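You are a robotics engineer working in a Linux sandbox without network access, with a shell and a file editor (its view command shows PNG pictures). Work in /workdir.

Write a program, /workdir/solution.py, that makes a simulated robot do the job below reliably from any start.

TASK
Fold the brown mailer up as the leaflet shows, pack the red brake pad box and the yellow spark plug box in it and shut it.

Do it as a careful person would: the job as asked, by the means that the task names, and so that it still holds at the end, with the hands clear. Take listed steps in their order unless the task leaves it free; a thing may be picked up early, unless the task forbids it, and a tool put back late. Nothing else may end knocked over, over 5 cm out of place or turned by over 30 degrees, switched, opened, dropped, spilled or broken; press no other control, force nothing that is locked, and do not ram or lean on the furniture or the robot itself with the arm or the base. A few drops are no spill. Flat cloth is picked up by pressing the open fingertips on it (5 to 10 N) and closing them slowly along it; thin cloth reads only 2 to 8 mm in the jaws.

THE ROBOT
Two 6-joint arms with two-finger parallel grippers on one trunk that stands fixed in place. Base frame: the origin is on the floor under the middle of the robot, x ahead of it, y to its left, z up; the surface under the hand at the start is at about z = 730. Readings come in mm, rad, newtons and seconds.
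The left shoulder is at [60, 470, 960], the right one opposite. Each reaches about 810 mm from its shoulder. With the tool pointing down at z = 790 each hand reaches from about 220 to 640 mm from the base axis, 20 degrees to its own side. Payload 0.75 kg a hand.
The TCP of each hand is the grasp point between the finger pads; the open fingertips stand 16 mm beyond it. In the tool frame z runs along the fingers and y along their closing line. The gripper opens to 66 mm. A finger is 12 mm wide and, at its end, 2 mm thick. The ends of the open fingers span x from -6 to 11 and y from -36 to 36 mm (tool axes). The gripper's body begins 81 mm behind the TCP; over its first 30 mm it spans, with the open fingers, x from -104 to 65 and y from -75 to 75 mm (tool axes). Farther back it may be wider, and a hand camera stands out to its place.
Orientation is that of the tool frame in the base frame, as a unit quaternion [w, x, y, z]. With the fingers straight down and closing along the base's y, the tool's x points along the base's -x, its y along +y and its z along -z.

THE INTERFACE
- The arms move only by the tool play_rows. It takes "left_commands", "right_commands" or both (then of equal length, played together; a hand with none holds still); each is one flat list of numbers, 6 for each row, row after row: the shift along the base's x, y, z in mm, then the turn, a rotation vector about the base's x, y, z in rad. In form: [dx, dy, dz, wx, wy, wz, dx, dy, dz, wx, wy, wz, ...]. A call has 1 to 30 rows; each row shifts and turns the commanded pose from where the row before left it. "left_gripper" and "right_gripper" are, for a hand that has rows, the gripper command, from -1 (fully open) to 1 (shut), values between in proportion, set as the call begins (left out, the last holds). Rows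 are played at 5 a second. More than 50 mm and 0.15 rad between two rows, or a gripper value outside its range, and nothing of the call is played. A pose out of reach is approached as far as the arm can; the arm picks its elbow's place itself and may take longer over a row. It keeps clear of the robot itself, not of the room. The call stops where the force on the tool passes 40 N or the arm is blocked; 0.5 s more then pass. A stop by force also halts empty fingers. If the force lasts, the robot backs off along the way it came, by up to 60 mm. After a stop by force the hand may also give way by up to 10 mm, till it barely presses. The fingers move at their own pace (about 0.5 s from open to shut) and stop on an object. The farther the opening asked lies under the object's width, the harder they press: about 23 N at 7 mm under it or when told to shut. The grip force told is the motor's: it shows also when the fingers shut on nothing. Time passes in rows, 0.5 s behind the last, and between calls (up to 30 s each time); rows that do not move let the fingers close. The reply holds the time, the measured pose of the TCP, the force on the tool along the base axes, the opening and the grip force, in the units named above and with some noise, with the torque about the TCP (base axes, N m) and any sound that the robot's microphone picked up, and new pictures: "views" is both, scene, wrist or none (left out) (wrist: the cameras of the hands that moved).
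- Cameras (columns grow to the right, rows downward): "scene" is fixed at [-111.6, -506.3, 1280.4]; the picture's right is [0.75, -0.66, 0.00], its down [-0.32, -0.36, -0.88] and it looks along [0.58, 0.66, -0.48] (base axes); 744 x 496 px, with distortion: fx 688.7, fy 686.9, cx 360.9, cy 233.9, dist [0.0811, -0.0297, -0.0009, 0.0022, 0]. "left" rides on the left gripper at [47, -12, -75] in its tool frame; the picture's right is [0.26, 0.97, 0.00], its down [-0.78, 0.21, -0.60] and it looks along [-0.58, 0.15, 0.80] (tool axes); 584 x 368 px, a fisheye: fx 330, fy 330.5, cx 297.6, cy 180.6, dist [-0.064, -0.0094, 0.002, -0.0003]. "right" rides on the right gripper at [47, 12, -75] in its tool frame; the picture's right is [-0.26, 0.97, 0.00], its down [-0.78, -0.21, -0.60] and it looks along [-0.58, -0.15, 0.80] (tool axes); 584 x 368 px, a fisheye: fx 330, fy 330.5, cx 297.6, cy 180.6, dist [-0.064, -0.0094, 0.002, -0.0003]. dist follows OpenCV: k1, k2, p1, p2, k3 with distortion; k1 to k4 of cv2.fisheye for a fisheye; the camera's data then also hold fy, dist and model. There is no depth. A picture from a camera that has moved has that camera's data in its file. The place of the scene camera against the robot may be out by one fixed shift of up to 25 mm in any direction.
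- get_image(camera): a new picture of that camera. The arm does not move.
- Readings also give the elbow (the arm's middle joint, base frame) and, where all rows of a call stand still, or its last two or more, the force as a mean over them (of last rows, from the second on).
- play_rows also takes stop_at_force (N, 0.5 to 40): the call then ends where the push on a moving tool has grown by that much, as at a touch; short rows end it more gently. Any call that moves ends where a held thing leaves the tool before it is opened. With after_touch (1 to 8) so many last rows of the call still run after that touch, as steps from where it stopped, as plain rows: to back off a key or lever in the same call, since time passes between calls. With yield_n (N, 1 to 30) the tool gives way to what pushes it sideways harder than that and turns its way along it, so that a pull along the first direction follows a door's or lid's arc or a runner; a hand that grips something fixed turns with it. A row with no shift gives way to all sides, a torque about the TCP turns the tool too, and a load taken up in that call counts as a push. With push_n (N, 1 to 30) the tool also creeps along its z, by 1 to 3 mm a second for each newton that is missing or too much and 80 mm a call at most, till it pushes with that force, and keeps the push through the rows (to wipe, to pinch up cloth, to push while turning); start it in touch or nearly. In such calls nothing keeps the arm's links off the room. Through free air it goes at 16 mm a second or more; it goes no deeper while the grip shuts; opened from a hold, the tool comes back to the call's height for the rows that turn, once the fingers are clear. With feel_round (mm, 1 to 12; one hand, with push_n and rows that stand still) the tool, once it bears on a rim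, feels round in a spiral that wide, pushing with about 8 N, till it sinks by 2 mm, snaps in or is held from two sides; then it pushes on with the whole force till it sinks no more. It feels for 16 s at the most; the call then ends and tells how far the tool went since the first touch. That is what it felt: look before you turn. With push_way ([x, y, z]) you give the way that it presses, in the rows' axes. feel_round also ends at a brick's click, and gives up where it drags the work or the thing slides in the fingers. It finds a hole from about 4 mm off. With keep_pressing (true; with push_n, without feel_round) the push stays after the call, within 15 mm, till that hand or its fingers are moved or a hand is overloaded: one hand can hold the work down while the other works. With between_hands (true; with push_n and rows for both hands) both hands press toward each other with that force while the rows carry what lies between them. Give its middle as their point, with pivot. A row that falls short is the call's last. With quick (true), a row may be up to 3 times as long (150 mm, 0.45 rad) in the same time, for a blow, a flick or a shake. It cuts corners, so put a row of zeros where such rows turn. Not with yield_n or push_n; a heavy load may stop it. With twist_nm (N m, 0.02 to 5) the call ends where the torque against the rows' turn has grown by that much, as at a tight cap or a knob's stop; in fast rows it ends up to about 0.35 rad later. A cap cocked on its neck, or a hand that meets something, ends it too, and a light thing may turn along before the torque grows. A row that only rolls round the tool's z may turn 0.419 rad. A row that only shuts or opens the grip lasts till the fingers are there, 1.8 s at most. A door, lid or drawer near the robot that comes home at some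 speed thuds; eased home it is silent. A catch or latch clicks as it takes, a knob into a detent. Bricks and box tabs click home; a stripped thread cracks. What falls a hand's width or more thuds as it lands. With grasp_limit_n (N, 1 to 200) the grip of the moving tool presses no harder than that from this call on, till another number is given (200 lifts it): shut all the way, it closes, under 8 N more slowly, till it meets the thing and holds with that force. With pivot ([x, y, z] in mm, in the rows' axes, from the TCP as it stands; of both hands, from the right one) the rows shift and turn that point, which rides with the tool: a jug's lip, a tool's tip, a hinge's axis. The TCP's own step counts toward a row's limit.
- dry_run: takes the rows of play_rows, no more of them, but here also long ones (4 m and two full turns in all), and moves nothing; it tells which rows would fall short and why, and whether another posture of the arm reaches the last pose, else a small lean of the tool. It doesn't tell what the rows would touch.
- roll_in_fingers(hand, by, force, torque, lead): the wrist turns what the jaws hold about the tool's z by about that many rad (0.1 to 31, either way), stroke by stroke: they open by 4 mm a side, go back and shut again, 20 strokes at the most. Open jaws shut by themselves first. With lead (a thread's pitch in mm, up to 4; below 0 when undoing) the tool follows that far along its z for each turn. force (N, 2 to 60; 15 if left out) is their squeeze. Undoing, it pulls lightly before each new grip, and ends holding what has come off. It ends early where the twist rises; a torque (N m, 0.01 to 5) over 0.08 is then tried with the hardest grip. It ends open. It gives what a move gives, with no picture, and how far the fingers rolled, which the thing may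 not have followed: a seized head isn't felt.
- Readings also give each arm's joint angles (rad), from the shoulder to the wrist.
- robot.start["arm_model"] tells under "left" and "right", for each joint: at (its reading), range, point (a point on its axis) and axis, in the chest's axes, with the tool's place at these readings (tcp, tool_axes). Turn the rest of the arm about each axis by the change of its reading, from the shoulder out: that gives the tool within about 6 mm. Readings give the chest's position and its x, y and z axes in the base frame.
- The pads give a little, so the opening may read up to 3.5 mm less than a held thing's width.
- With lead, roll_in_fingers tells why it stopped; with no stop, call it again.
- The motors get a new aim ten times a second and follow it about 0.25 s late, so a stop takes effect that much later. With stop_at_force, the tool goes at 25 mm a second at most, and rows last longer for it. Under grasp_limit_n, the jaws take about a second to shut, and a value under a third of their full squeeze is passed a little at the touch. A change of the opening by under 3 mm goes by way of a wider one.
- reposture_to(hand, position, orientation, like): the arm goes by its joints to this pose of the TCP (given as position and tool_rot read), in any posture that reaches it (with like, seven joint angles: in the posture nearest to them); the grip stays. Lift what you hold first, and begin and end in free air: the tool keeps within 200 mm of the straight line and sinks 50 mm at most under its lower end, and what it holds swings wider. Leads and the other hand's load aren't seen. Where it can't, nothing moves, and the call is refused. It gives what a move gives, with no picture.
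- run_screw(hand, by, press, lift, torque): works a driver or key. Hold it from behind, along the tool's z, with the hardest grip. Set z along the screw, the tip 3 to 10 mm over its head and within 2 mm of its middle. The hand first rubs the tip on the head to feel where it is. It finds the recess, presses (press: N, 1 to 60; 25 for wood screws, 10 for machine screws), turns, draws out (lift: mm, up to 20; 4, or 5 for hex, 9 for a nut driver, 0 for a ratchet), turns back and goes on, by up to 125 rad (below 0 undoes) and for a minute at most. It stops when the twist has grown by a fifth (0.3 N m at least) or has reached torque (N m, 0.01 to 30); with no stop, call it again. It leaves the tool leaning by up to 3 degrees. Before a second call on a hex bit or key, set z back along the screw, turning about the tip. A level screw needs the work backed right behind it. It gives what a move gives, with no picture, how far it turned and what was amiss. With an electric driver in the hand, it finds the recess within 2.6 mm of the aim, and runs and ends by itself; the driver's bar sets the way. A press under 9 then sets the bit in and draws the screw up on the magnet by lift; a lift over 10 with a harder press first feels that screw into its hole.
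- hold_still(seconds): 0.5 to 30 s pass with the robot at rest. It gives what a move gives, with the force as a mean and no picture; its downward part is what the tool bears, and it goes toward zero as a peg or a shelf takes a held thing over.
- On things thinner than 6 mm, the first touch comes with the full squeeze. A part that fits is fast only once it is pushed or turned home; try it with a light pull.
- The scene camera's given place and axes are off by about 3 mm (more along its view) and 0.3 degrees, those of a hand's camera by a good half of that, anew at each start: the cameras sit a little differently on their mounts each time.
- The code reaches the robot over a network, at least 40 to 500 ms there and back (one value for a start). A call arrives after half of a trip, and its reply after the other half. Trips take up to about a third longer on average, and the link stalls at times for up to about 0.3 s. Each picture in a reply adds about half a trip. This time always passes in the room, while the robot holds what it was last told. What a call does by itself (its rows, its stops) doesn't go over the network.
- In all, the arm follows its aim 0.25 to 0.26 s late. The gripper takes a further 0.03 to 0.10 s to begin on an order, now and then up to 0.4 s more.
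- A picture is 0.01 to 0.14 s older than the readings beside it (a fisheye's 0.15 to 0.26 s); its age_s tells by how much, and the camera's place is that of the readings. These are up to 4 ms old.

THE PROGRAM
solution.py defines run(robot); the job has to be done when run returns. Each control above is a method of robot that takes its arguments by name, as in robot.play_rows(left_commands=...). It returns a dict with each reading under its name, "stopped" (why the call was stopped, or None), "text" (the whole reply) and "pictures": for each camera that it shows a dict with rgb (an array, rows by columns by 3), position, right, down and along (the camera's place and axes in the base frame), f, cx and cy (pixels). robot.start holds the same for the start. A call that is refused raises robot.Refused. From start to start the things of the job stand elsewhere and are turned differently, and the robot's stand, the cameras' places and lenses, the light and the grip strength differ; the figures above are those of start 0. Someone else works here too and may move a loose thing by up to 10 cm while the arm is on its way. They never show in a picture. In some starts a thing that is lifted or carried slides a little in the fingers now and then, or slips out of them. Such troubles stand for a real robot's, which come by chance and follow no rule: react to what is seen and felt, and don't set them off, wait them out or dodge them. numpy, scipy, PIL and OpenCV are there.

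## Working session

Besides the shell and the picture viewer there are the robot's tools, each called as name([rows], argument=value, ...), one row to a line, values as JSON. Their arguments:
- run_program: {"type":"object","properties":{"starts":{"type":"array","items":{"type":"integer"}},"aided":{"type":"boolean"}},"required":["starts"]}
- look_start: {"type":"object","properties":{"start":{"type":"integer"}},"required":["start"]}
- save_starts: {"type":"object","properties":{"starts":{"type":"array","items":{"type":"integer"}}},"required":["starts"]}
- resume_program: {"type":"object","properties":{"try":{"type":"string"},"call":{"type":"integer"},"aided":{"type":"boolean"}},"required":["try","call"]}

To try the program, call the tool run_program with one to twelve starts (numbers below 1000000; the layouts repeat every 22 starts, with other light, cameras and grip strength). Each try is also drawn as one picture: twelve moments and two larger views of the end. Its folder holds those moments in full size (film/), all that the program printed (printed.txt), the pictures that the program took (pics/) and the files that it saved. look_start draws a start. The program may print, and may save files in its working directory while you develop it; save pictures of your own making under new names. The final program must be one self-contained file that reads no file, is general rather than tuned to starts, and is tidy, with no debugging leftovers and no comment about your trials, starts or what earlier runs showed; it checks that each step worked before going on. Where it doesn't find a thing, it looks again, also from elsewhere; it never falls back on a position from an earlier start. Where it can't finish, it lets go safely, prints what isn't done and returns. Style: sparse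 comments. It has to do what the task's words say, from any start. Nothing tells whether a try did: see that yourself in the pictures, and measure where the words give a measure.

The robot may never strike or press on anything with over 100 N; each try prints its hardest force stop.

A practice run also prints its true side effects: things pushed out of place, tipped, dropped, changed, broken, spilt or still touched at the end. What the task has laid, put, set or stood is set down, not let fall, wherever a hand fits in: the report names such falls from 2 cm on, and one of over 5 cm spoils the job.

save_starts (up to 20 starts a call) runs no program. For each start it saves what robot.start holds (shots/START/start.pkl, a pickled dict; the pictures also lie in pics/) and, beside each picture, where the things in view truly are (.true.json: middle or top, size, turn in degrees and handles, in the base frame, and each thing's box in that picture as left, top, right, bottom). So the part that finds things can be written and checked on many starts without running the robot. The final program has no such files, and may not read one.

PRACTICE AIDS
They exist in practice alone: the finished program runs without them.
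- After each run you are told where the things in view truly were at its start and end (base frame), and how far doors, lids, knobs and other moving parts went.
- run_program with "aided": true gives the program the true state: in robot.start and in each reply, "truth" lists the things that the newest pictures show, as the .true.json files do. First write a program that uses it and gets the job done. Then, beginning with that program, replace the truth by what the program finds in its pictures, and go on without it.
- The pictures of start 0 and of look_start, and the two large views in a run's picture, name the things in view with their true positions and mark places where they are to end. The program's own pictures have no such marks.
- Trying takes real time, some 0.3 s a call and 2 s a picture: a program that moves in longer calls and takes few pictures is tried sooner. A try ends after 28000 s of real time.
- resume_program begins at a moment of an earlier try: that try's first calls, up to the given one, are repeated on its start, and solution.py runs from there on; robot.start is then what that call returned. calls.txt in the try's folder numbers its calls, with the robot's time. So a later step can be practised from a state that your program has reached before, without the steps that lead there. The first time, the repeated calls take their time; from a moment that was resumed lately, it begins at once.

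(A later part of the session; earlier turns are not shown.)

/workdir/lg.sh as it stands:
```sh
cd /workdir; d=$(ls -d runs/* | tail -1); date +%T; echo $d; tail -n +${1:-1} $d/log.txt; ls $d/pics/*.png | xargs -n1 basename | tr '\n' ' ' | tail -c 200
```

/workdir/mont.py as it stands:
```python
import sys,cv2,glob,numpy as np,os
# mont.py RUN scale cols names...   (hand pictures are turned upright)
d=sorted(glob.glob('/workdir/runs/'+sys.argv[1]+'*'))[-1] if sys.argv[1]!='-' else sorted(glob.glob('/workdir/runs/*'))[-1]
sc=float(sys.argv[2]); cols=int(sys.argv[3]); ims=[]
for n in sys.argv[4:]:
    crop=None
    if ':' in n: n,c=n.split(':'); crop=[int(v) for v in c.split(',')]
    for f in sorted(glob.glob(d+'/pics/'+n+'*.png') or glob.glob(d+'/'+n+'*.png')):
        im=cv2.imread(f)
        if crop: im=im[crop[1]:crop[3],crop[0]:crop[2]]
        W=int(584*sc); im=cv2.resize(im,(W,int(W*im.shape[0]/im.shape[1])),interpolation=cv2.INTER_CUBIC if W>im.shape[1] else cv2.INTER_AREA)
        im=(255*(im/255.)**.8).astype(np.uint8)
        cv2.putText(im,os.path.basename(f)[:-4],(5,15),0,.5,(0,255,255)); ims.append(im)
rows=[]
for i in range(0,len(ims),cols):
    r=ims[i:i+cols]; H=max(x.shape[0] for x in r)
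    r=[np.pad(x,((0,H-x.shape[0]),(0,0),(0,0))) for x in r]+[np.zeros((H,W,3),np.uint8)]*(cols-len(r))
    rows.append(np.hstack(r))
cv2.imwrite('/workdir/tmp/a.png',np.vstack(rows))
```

```bash
cd /workdir && sh lg.sh 1 | grep -v park | awk '!/press/ || /M|=/'
```

```text
19:09:26
runs/029_start4
5 drag l [20.9 35.4 3.9] d[ 5 -7 7] F[ 4 -4 -2] o60 g0  M310,125,732 -9 t0
6 drag l [23. 35.7 3.7] d[ 6 -6 7] F[ 7 -5 0] o60 g0  M309,125,731 -9 t0
7 drag l [22.7 37.2 3.9] d[ 3 -8 7] F[ 1 -3 -2] o60 g0  M295,122,731 -8 t0
8 unpress l [25.6 39.8 12.6] d[ 1 -1 0] F[ 3 -2 -6] o60 g0  M295,123,732 -8 t0
10 look l [ 24.5 39.7 113.4] d[ 0 -1 0] F[ 0 1 -6] o60 g0  
13 press l [27.9 37.6 3.7] d[ 8 -6 7] F[ 0 0 14] o60 g0  M295,123,731 -8 t0
14 drag l [28.1 37.7 3.6] d[ 8 -7 7] F[ 5 -2 7] o60 g0  
15 drag l [30.9 38.5 3.9] d[ 9 -6 7] F[ 7 -5 3] o60 g0  M294,123,731 -7 t0
16 drag l [31.4 38.6 4. ] d[10 -5 7] F[ 4 -2 0] o60 g0  
19 look l [ 26.5 40.4 113.2] d[0 0 0] F[ 8 -7 -4] o60 g0  
23 drag l [23.1 39.6 3.4] d[ 3 -4 7] F[ 0 1 17] o60 g0  
24 drag l [20.8 38.8 3.5] d[ 1 -5 7] F[ 1 -3 16] o60 g0  
25 drag l [20.5 38.7 3.6] d[-1 -6 7] F[-6 6 19] o59 g0  
26 unpress l [24.1 40.6 10.2] d[-2 -1 -3] F[ 2 -2 -7] o60 g0  M295,122,732 -7 t0
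28 look l [ 25.8 40.5 113.2] d[ 0 -1 0] F[ 4 -4 -4] o60 g0  
31 press l [24.3 38.7 3.5] d[ 4 -5 7] F[ 0 2 16] o60 g0  M295,122,731 -7 t0
32 drag l [24.3 38.6 3.6] d[ 4 -6 7] F[ 4 -2 4] o60 g0  
33 drag l [27.3 39.6 3.6] d[ 6 -4 7] F[ 8 -6 2] o60 g0  M294,123,731 -7 t0
34 drag l [27.2 39.6 3.6] d[ 5 -4 7] F[-2 2 7] o60 g0  M293,123,731 -7 t0
35 unpress l [26.4 39.5 10.8] d[-1 -1 -2] F[ 3 -2 -8] o60 g0  M293,123,732 -7 t0
37 look l [ 26.6 40.8 113.1] d[0 0 0] F[ 9 -8 -2] o60 g0  
41 press r [144.7 -45.2 6.1] d[ 9 17 31] F[ 2 2 16] o60 g0  M293,122,732 -7 t0
42 crack l [175.2 140.7 24.2] d[0 1 4] F[3 0 4] o64 g0  
43 crack l [173.7 138.3 6.2] d[-1 -1 0] F[-8 4 4] o64 g0  
44 crack l [175.6 140.5 1.5] d[ 3 -1 5] F[ 0 -1 11] o64 g0  
45 crack l [175.4 140. 6.1] d[ 0 0 -3] F[ 0 0 -6] o64 g0  
46 crack l [179.3 138.9 6.5] d[ 4 -1 1] F[0 1 3] o64 g0  
47 crack l [180.2 138.9 5.6] d[ 5 -1 2] F[-2 1 4] o64 g0  
48 crack l [180. 139. 3.8] d[ 5 -1 3] F[-2 -1 5] o64 g0  
49 crack l [180.1 138.9 1.6] d[ 5 -1 3] F[-1 1 3] o64 g0  
50 crack l [177.1 131.8 1.7] d[16 23 2] F[-4 9 3] o65 g4  
51 crack l [176.5 132.4 1.8] d[12 18 -1] F[ 8 1 -6] o65 g2  
52 crack l [164.5 103. 31.3] d[ 1 0 -2] F[ 4 -2 -6] o64 g0  
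53 crack l [177.8 149. 18.6] d[ 3 1 -2] F[10 -4 -4] o64 g0  
56 raise_back l [160.3 152.4 43.7] d[-4 1 -2] F[11 0 -7] o40 g0  
59 press r [-27.9 -69.8 3. ] d[ 3 8 15] F[-2 -7 15] o50 g1  M293,122,731 -7 t0
60 raise_back l [165.1 115.7 9.6] d[ 1 -3 4] F[-5 2 4] o40 g0  
61 raise_back l [157.6 88.2 33.8] d[ 1 -3 1] F[11 -2 -8] o40 g0  
62 raise_back l [119.7 69.6 65. ] d[ 1 -1 0] F[ 8 -2 -6] o40 g0  
63 raise_back l [57.8 67.1 89.3] d[ 0 -1 0] F[ 9 -2 -7] o40 g0  
64 hold_still l [57. 66.8 90.4] d[ 0 -1 1] F[ 5 -1 -5] o40 g0 | r [-28. -69.8 2.9] d[ 3 8 15] F[-1 -4 16] o50 g0  M293,123,731 -7 t0
65 raise_back l [131.7 169.7 55.5] d[ 1 -1 2] F[ 8 -1 -8] o40 g0  
66 unpress r [-27.9 -71.5 9.4] d[ 1 -1 -4] F[ 2 8 -6] o50 g0  M293,123,732 -7 t0
70 look l [ 4.4 225.9 200.9] d[0 2 1] F[ 4 -2 -2] o40 g0  
73 press l [-9.2 39.8 3.4] d[ 5 -4 6] F[ 3 -2 15] o60 g0  M293,123,731 -7 t0
74 drag l [-9.2 39.8 3.4] d[ 5 -4 6] F[ 3 -3 15] o60 g0  
75 drag l [-4. 41.2 3.7] d[ 9 -3 6] F[ 4 -1 7] o60 g0  M292,123,731 -6 t0
76 drag l [23.9 49. 3.7] d[14 3 8] F[ 5 2 11] o60 g0  M345,119,731 -8 t0
77 unpress l [19.8 41.7 12.8] d[ 3 -1 0] F[ 3 -2 -7] o60 g0  M344,119,732 -8 t0
79 look l [ 16.3 43. 114. ] d[0 0 1] F[ 0 -2 -6] o60 g0  
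82 press l [-10.8 38.4 3.6] d[ 4 -5 7] F[ 6 -4 16] o60 g1  M344,119,731 -8 t0
83 drag l [-10.8 38.5 3.7] d[ 4 -5 7] F[ 5 -4 16] o60 g0  
84 drag l [-5.2 40.1 3.9] d[ 8 -3 8] F[ 4 -1 8] o60 g0  M343,120,731 -7 t0
85 drag l [ 8. 49.3 4. ] d[10 5 8] F[ 1 4 13] o60 g0  M357,119,731 -8 t0
86 unpress l [ 3.2 42.1 9.7] d[-2 0 -3] F[ 3 -3 -7] o60 g0  M356,118,731 -8 t0
88 look l [ 5.3 42. 115.8] d[ 1 -1 3] F[-8 6 1] o60 g0  
91 press l [-9.6 40.4 3.5] d[ 6 -3 7] F[ 5 -2 17] o60 g1  M356,117,731 -8 t0
92 drag l [-9.7 40.5 3.5] d[ 6 -3 7] F[ 0 0 11] o60 g0  
93 drag l [-4.3 42.1 3.8] d[ 9 -1 8] F[ 6 -2 6] o60 g0  M354,118,731 -7 t0
94 drag l [ 5.9 50.2 3.8] d[11 6 8] F[ 4 4 12] o60 g0  M361,119,731 -8 t0
95 unpress l [ 0.3 41.4 11. ] d[-2 -1 -2] F[ 4 -3 -7] o60 g0  M359,117,732 -7 t0
97 look l [ 2. 43. 112.7] d[0 1 0] F[ 2 -1 -7] o60 g0  
100 press l [-9.2 39.6 3.7] d[ 6 -4 8] F[ 4 -2 16] o60 g1  M359,117,731 -7 t0
101 drag l [-9.2 39.6 3.8] d[ 6 -4 8] F[ 5 -4 9] o60 g1  
102 drag l [-4. 41.7 4.1] d[10 -2 8] F[ 5 -3 4] o60 g0  M358,118,731 -7 t0
103 drag l [ 9.5 53.5 3.8] d[15 6 8] F[ 3 3 11] o60 g0  M361,115,731 -7 t0
104 unpress l [ 2.7 44. 10.9] d[ 1 -1 -2] F[ 3 -3 -6] o60 g0  M360,114,732 -7 t0
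106 look l [ 0.6 45.2 113.9] d[-1 0 1] F[ 1 0 -7] o60 g0  
110 press r [ 26.8 -72.3 6.5] d[13 15 29] F[ 3 2 18] o30 g0  M359,113,731 -6 t0
111 crack l [-116.3 20.8 22.5] d[-1 0 2] F[ 3 -1 3] o64 g0  
112 crack l [-115.8 21.8 5.9] d[ 0 1 -1] F[0 0 4] o64 g0  
113 crack l [-116.4 21.6 0.4] d[ 1 -1 2] F[1 0 7] o64 g0  
114 crack l [-115.8 21.2 8.2] d[ 0 0 -2] F[ 0 0 -7] o64 g0  
115 crack l [-114. 19.9 5.1] d[ 2 -1 0] F[-4 6 4] o64 g0  
116 crack l [-114.1 19.8 3.4] d[ 1 -1 1] F[-3 5 3] o64 g0  
117 crack l [-114.2 19.5 1.3] d[ 1 -1 1] F[-3 4 4] o64 g0  
118 crack l [-113.9 19.7 0.6] d[ 2 -1 1] F[-4 5 5] o64 g1  
119 crack l [-110.9 22.4 0.5] d[-11 -13 2] F[-7 -4 7] o65 g2  M361,113,731 -7 t0
120 crack l [-110.8 25.9 0.7] d[-8 -6 -2] F[ 0 -5 -7] o64 g1  M361,113,731 -8 t0
121 crack l [-84.9 33.1 42.1] d[1 0 0] F[ 0 0 -7] o64 g0  
122 crack l [-125.6 16.3 25.3] d[ 1 -1 0] F[ 6 -9 -5] o64 g0  
123 fold_front l [-117.9 63.7 10.3] d[ 3 -2 4] F[ 0 -1 4] o56 g0  
124 fold_front l [-94.3 70.8 23.3] d[-4 4 -3] F[-1 1 -8] o56 g0  
125 fold_front l [-59.5 70.7 41.1] d[-3 3 -3] F[-6 6 2] o56 g0  
126 fold_front l [-23.8 71.5 22.6] d[-5 3 -2] F[-5 5 4] o56 g0  
127 hold_still l [-21.5 70.7 22.6] d[-2 2 -2] F[-3 1 2] o56 g0 | r [ 26.5 -72.4 6.5] d[12 15 29] F[ 2 1 19] o30 g0  
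128 fold_front l [-86.8 69.9 105.3] d[-4 3 -5] F[ 0 0 -7] o56 g0  
129 unpress r [ 27.5 -73.2 12.5] d[ 1 -2 -3] F[ 6 8 -8] o30 g0  M361,114,732 -8 t0
133 look l [-97.1 185.1 201.2] d[0 1 1] F[ 9 -3 0] o56 g0  
_scene.png 046_left.png 046_scene.png 091_left.png 091_scene.png 101_left.png 101_scene.png 111_left.png 111_scene.png 121_left.png 121_scene.png 131_left.png 131_scene.png 162_left.png 162_scene.png 
```

```bash
cd /workdir && python3 - <<'E'
import pickle
for run,ks in (('029_start4',(51,52,53,60,70,120,121,122,133)),('028_start4',(19,20,22,39,56,69))):
    L=pickle.load(open('runs/%s/log.pkl'%run,'rb'))
    for k in ks: print(run,k,[(t['name'][13:],round(t['now'],1)) for t in L[k]['truth'] if t['name'][13:] in('left lid wing','front wall')])
E
python3 mont.py 029 1 2 091_scene 162_scene
```

```text
029_start4 51 [('left lid wing', 0.1)]
029_start4 52 [('left lid wing', 0.1)]
029_start4 53 [('left lid wing', 0.1)]
029_start4 60 [('left lid wing', 0.1), ('front wall', 0.2)]
029_start4 70 []
029_start4 120 [('front wall', 0.3)]
029_start4 121 [('front wall', 0.8)]
029_start4 122 [('front wall', 0.8)]
029_start4 133 []
028_start4 19 [('left lid wing', 0.0)]
028_start4 20 [('left lid wing', 0.5)]
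028_start4 22 [('left lid wing', 0.5)]
028_start4 39 []
028_start4 56 [('front wall', 0.1)]
028_start4 69 []
```

View /workdir/tmp/a.png

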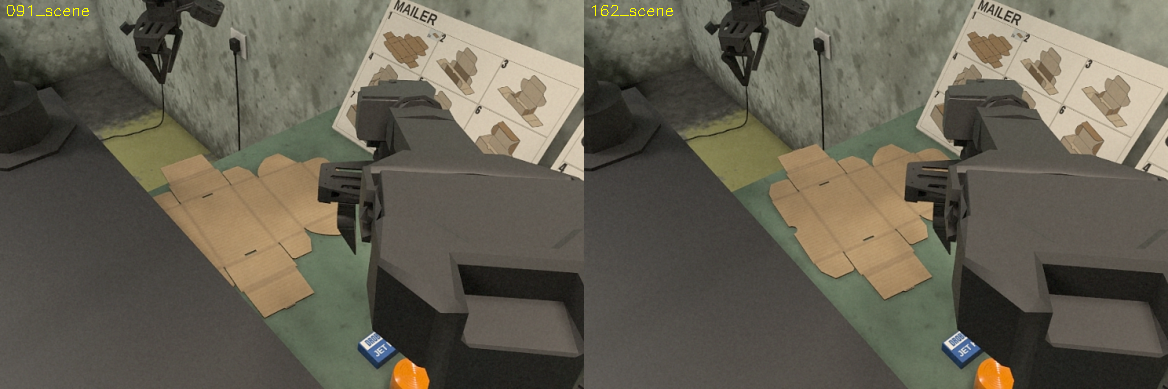

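```bash
cd /workdir && ls -la . src tmp | head -120
```

```text
.:
total 76
drwxr-xr-x  8 agent agent  4096 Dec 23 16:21 .
drwxr-xr-x 22 root  root   4096 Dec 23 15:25 ..
-rw-r--r--  1 agent agent  1604 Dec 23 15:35 dev.py
-rw-r--r--  1 agent agent   156 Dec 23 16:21 lg.sh
-rw-r--r--  1 agent agent   105 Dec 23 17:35 mk.sh
-rw-r--r--  1 agent agent  1110 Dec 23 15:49 mont.py
drwxr-xr-x  2 agent agent  4096 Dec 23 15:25 pics
drwxr-xr-x 30 agent agent  4096 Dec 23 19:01 runs
drwxr-xr-x 24 agent agent  4096 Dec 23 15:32 shots
-rw-r--r--  1 agent agent 24485 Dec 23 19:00 solution.py
drwxr-xr-x  2 agent agent  4096 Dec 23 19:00 src
drwxr-xr-x  3 agent agent  4096 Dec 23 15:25 start0
drwxr-xr-x  2 agent agent  4096 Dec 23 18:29 tmp

src:
total 60
drwxr-xr-x 2 agent agent 4096 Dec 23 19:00 .
drwxr-xr-x 8 agent agent 4096 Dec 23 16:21 ..
-rw-r--r-- 1 agent agent 4091 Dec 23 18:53 base.py
-rw-r--r-- 1 agent agent 5574 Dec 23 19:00 debug.py
-rw-r--r-- 1 agent agent  428 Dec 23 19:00 exp.py
-rw-r--r-- 1 agent agent 1554 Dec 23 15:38 exp_cal.py
-rw-r--r-- 1 agent agent 2275 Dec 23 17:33 mailer.py
-rw-r--r-- 1 agent agent 5048 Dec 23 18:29 rig.py
-rw-r--r-- 1 agent agent 1590 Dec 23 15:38 rig0.py
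-rw-r--r-- 1 agent agent 4403 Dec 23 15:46 rig1.py
-rw-r--r-- 1 agent agent 7069 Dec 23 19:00 steps.py

tmp:
total 12520
drwxr-xr-x 2 agent agent    4096 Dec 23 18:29 .
drwxr-xr-x 8 agent agent    4096 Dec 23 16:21 ..
-rw-r--r-- 1 agent agent  684048 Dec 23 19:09 a.png
-rw-r--r-- 1 agent agent   52115 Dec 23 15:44 cal.pkl
-rw-r--r-- 1 agent agent     748 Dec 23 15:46 cal2.py
-rw-r--r-- 1 agent agent     485 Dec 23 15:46 cal_0.pkl
-rw-r--r-- 1 agent agent     485 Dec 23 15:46 cal_4.pkl
-rw-r--r-- 1 agent agent    3391 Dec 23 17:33 chk.py
-rw-r--r-- 1 agent agent  777272 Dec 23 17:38 d_012_start4_4_left.png
-rw-r--r-- 1 agent agent  620630 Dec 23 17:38 d_015_start0_13_left.png
-rw-r--r-- 1 agent agent  654196 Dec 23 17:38 d_015_start0_5_left.png
-rw-r--r-- 1 agent agent  852942 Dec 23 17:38 d_019_start4_3_left.png
-rw-r--r-- 1 agent agent  883451 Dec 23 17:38 d_019_start4_7_left.png
-rw-r--r-- 1 agent agent    1843 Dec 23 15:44 errm.py
-rw-r--r-- 1 agent agent    4099 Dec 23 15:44 flat.py
-rw-r--r-- 1 agent agent    1972 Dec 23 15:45 fric.py
-rw-r--r-- 1 agent agent    1207 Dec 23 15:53 g.py
-rw-r--r-- 1 agent agent    1544 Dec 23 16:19 hys.py
-rw-r--r-- 1 agent agent     937 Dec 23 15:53 lay.py
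-rw-r--r-- 1 agent agent       0 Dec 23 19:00 log.txt
-rw-r--r-- 1 agent agent    1160 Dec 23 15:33 m.py
-rw-r--r-- 1 agent agent    1159 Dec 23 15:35 o.py
-rw-r--r-- 1 agent agent    2650 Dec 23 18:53 off.py
-rw-r--r-- 1 agent agent 4543880 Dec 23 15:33 sc0.png
-rw-r--r-- 1 agent agent 3660677 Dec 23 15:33 sc1.png
-rw-r--r-- 1 agent agent    1119 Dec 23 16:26 stiff.py
-rw-r--r-- 1 agent agent    1090 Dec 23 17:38 t.py
```

```bash
cd /workdir && cat src/base.py src/rig.py src/mailer.py
```

```text
import numpy as np
import cv2
from scipy.spatial.transform import Rotation as Rot

HANDS = ('left', 'right')
SIGN = {'left': 1, 'right': -1}
EX, EY, EZ = np.eye(3)


def vec(*a):
    return np.array(a, float)


def unit(v):
    return np.asarray(v, float) / np.linalg.norm(v)


def rot(v):
    return Rot.from_rotvec(v).as_matrix()


def rotvec(R):
    return Rot.from_matrix(R).as_rotvec()


def pose(R, p):
    T = np.eye(4)
    T[:3, :3], T[:3, 3] = R, p
    return T


def inv(T):
    return pose(T[:3, :3].T, -T[:3, :3].T @ T[:3, 3])


def apply(T, P):
    return np.asarray(P, float) @ T[:3, :3].T + T[:3, 3]


def axes(z, x):
    """Tool orientation with the fingers along z and the camera side nearest to x."""
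    z = unit(z)
    x = unit(x - np.dot(x, z) * z)
    return np.stack([x, np.cross(z, x), z], 1)


def blend(A, B, t):
    return pose(rot(t * rotvec(B[:3, :3] @ A[:3, :3].T)) @ A[:3, :3], A[:3, 3] + t * (B[:3, 3] - A[:3, 3]))


def read_pose(reply, hand):
    w, x, y, z = reply[hand + '_tool_rot']
    return pose(Rot.from_quat([x, y, z, w]).as_matrix(), reply[hand + '_position'])


UPPER, FORE, TOOL, BEND = 305.9, 300.0, 199.7, 0.1974
LIMITS = vec((-3.05, 3.05), (-1.81, 1.22), (0.035, 3.1), (-3.05, 3.05), (-1.83, 2.19), (-3.05, 3.05))


def shoulder(hand):
    return vec(60, 470 * SIGN[hand], 960)


def joints_for(hand, T):
    """Joint angles for a tool pose and the reach that is left over (mm)."""
    s = SIGN[hand]
    w = T[:3, 3] - TOOL * T[:3, 2] - shoulder(hand)
    az, r, d = np.arctan2(w[1], w[0]), np.hypot(w[0], w[1]), np.linalg.norm(w)
    spare = UPPER + FORE - d
    d = min(d, UPPER + FORE - 1e-3)
    up = np.arctan2(r, w[2]) - np.arccos(np.clip((UPPER ** 2 + d * d - FORE ** 2) / (2 * UPPER * d), -1, 1))
    fore = np.arctan2(r - UPPER * np.sin(up), w[2] - UPPER * np.cos(up))
    L = (rot(az * EZ) @ rot(fore * EY)).T @ T[:3, :3]
    a, b, c = Rot.from_matrix(L).as_euler('ZYZ')
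    return vec(-s * az, up - BEND, fore - up + BEND, -s * a, b, -s * c), spare


def pose_for(hand, q):
    s = SIGN[hand]
    Rz, up, fore = rot(-s * q[0] * EZ), q[1] + BEND, q[1] + q[2]
    wrist = shoulder(hand) + Rz @ vec(UPPER * np.sin(up) + FORE * np.sin(fore), 0, UPPER * np.cos(up) + FORE * np.cos(fore))
    R = Rz @ Rot.from_euler('YZY', (fore, -s * q[3], q[4])).as_matrix() @ rot(-s * q[5] * EZ)
    return pose(R, wrist + TOOL * R[:, 2])


def jacobian(hand, q, point):
    """How a point that rides with the tool moves with each joint (mm per rad)."""
    s = SIGN[hand]
    Rz, root = rot(-s * q[0] * EZ), shoulder(hand)
    elbow = root + UPPER * Rz @ rot((q[1] + BEND) * EY) @ EZ
    fore = Rz @ rot((q[1] + q[2]) * EY) @ EZ
    wrist, bend = elbow + FORE * fore, rot(-s * q[3] * fore) @ Rz @ EY
    ways = (-s * EZ, Rz @ EY, Rz @ EY, -s * fore, bend, -s * rot(q[4] * bend) @ fore)
    return np.cross(ways, point - np.array([root, root, elbow, wrist, wrist, wrist])).T


def twist(x):
    """A small pose from a shift (mm) and a turn (in mm at a 200 mm lever)."""
    return pose(rot(np.asarray(x[3:6]) / 200), x[:3])


def untwist(T):
    return np.r_[T[:3, 3], 200 * rotvec(T[:3, :3])]


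class ArmModel:
    """Maps the pose that an arm reads to where its tool truly is: joint offsets, stand and camera mount."""
    PRIOR = np.r_[[6] * 6, 3, 3, 3, 1.5, 1.5, 1.5, 2, 2, 2, 0.7, 0.7, 0.7]
    CENTRE = pose(np.eye(3), (330, 0, 780))

    def __init__(self, hand):
        self.hand, self.x = hand, np.zeros(18)

    def stand(self, x):
        return self.CENTRE @ twist(x[6:12]) @ inv(self.CENTRE)

    def true(self, T, x=None):
        x = self.x if x is None else x
        q = joints_for(self.hand, T)[0]
        return self.stand(x) @ pose_for(self.hand, q + x[:6] / 200) @ inv(pose_for(self.hand, q)) @ T

    def read(self, T):
        T = inv(self.stand(self.x)) @ T
        q = joints_for(self.hand, T)[0]
        return pose_for(self.hand, q - self.x[:6] / 200) @ inv(pose_for(self.hand, q)) @ T

    def camera(self, T, C, x=None):
        x = self.x if x is None else x
        return self.true(T, x) @ inv(T) @ C @ twist(x[12:])


TIP = pose(np.eye(3), (2.5, 0, 16))
PLAY = vec(2.8, 11.5, 6.5, 3.2, 3.1, 3.3) / 1000
GIVE = vec(0, 3.3, 1.0, 0, 10, 0) / 1000
STIFF = vec(43, 265, 227, 10, 37, 10.4) * 1000


def sag(hand, q):
    """How far gravity pulls each joint from its aim."""
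    elbow = UPPER * np.sin(q[1] + BEND)
    fore = FORE * np.sin(q[1] + q[2])
    out = 80 * (np.sin(q[1] + q[2]) * np.cos(q[4]) + np.cos(q[1] + q[2]) * np.sin(q[4]) * np.cos(q[3]))
    wrist = 80 * (np.cos(q[1] + q[2]) * np.sin(q[4]) + np.sin(q[1] + q[2]) * np.cos(q[4]) * np.cos(q[3]))
    return GIVE * 9.81e-3 * vec(0, 2.1 * elbow + 1.3 * fore + 0.9 * out, 1.3 * fore + 0.9 * out, 0, 0.9 * wrist, 0)


class Hand:
    """One arm. Poses are those of the point midway between the fingertips, as it truly stands."""

    def __init__(self, name, reply):
        self.name, self.sign, self.model = name, SIGN[name], ArmModel(name)
        self.slack, self.grip = np.zeros(6), -1.0
        self.take(reply)
        self.cmd = self.drive(self.reading)
        self.aim, self.goal = self.now, self.reading

    def take(self, reply):
        self.reading = read_pose(reply, self.name)
        self.opening = reply[self.name + '_opening']
        self.force = vec(*reply[self.name + '_contact_force'])

    @property
    def now(self):
        return self.model.true(self.reading) @ TIP

    def drive(self, T):
        q = joints_for(self.name, T)[0]
        return pose_for(self.name, q + PLAY * self.slack - sag(self.name, q)) @ inv(pose_for(self.name, q)) @ T

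    def row(self, G):
        T = self.model.read(G @ inv(TIP))
        step = joints_for(self.name, T)[0] - joints_for(self.name, self.goal)[0]
        self.slack = np.clip(self.slack + step / 0.0012, -1, 1)
        A, self.cmd = self.cmd, self.drive(T)
        self.aim, self.goal = G, T
        return np.r_[self.cmd[:3, 3] - A[:3, 3], rotvec(self.cmd[:3, :3] @ A[:3, :3].T)]

    def pressing(self, G, force):
        """The aim that makes the soft joints press with this force when the tips stand at G."""
        q = joints_for(self.name, self.model.read(G @ inv(TIP)))[0]
        T = pose_for(self.name, q)
        give = jacobian(self.name, q, (T @ TIP)[:3, 3]).T @ force / STIFF
        return G @ inv(T @ TIP) @ pose_for(self.name, q + give) @ TIP

    def trim(self):
        """In free air, what is left between aim and reading is an error in the tracked command."""
        self.cmd = self.drive(self.reading)
        self.goal = self.reading


def line(A, B, step=30, turn=0.11):
    n = max(np.linalg.norm(B[:3, 3] - A[:3, 3]) / step, np.linalg.norm(rotvec(B[:3, :3] @ A[:3, :3].T)) / turn)
    n = max(1, int(np.ceil(n - 1e-6)))
    return [blend(A, B, (i + 1) / n) for i in range(n)]


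def swing(hand, A, B, step=40, turn=0.13):
    """A straight path on which the tool turns the way that its wrist can follow."""
    a, b = (joints_for(hand.name, T @ inv(TIP))[0] for T in (A, B))
    for n in range(1, 200):
        path = [pose(pose_for(hand.name, a + t * (b - a))[:3, :3], A[:3, 3] + t * (B[:3, 3] - A[:3, 3])) for t in np.linspace(0, 1, n + 1)]
        if all(len(line(P, Q, step, turn)) == 1 for P, Q in zip(path, path[1:])):
            return path[1:-1] + [B]


def through(A, points, step=30, turn=0.11):
    path = []
    for B in points:
        path += line(A, B, step, turn)
        A = B
    return path


def moved(T, d):
    return pose(T[:3, :3], T[:3, 3] + d)


class Rig:
    def __init__(self, robot):
        self.robot, self.reply = robot, robot.start
        self.left, self.right = self.hands = [Hand(h, robot.start) for h in HANDS]

    def play(self, paths, grips=None, free=(), still=0, views='none', **options):
        """Plays the paths together. Hands named in free end clear of everything."""
        n = max(len(p) for p in paths.values()) + still
        for hand, grip in (grips or {}).items():
            hand.grip = grip
        for k in range(0, n, 30):
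            args = {}
            for hand, path in paths.items():
                rows = [hand.row(path[min(i, len(path) - 1)]) for i in range(k, min(n, k + 30))]
                args[hand.name + '_commands'] = [float(x) for x in np.ravel(rows)]
                args[hand.name + '_gripper'] = float(hand.grip)
            self.reply = self.robot.play_rows(**args, views=views if k + 30 >= n else 'none', **options)
            for hand in self.hands:
                hand.take(self.reply)
            if self.reply['stopped']:
                for hand in paths:
                    hand.cmd, hand.goal, hand.aim = hand.reading, hand.reading, hand.now
                    hand.slack[:] = 0
            self.noted(paths)
            if self.reply['stopped']:
                return False
        for hand in free:
            hand.trim()
        return True

    def noted(self, paths):
        pass

    def go(self, hand, *points, step=30, turn=0.11, grip=None, free=False, **options):
        return self.play({hand: through(hand.aim, points, step, turn)}, None if grip is None else {hand: grip}, [hand] * free, **options)


TABLE, CARD = 730, 3.0
WALL_U, EAR_V, SIDE_V, TOP_V, INNER_V, LID_U, WING_V, TUCK_U = 51.5, 90, 93.4, 151.5, 158, 109.5, 81.3, 209.1


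def mirrored(half):
    return half + [(u, -v) for u, v in half[::-1]]


def make_panels():
    """name: (parent, point on the crease, way from the crease across the panel, outline in the flat blank)."""
    ear = [(54, 90), (54, 133), (58, 137), (92, 137), (107, 111), (107.5, 90)]
    panels = {
        'floor': (None, None, None, mirrored([(-WALL_U, SIDE_V), (WALL_U, SIDE_V)])),
        'front': ('floor', (-WALL_U, 0), (-1, 0), mirrored([(-100, 3), (-103, 8), (-LID_U, 10), (-LID_U, EAR_V), (-WALL_U, EAR_V)])),
        'back': ('floor', (WALL_U, 0), (1, 0), mirrored([(WALL_U, EAR_V), (LID_U, EAR_V)])),
        'lid': ('back', (LID_U, 0), (1, 0), mirrored([(LID_U, 82.5), (TUCK_U, 82.5)])),
        'tuck': ('lid', (TUCK_U, 0), (1, 0), mirrored([(TUCK_U, 77.5), (244, 77.5), (253, 75), (259.5, 68.5), (262, 59.5)]))}
    for side, s in SIGN.items():
        for name, parent, v, outline in (
                ('front ear', 'front', EAR_V, [(-u, v) for u, v in ear[::-1]]),
                ('back ear', 'back', EAR_V, ear),
                ('outer', 'floor', SIDE_V, [(-52, SIDE_V), (-52, TOP_V), (52, TOP_V), (52, SIDE_V)]),
                ('top', side + ' outer', TOP_V, [(-49, TOP_V), (-48.5, INNER_V), (48.5, INNER_V), (49, TOP_V)]),
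                ('inner', side + ' top', INNER_V, [(-48.5, INNER_V), (-46, 214.5), (-9, 214.5), (-8, 217.5), (8, 217.5), (9, 214.5), (46, 214.5), (48.5, INNER_V)]),
                ('wing', 'lid', WING_V, [(112, WING_V), (112, 88), (116, 99), (124, 110), (138, 122), (155, 131.5), (185.5, 131.5), (203.4, WING_V)])):
            panels[side + ' ' + name] = (parent, (0, s * v), (0, s), [(a, s * b) for a, b in outline[::s]])
    return panels


PANELS = make_panels()
CREASES = list(PANELS)[1:]


def panel_poses(angles):
    """Takes points of the flat blank to the floor's frame, for crease angles in degrees."""
    poses = {'floor': np.eye(4)}
    for name in CREASES:
        parent, point, way, _ = PANELS[name]
        R, p = rot(np.radians(angles.get(name, 0)) * vec(way[1], -way[0], 0)), vec(*point, CARD / 2)
        poses[name] = poses[parent] @ pose(R, p - R @ p)
    return poses
```

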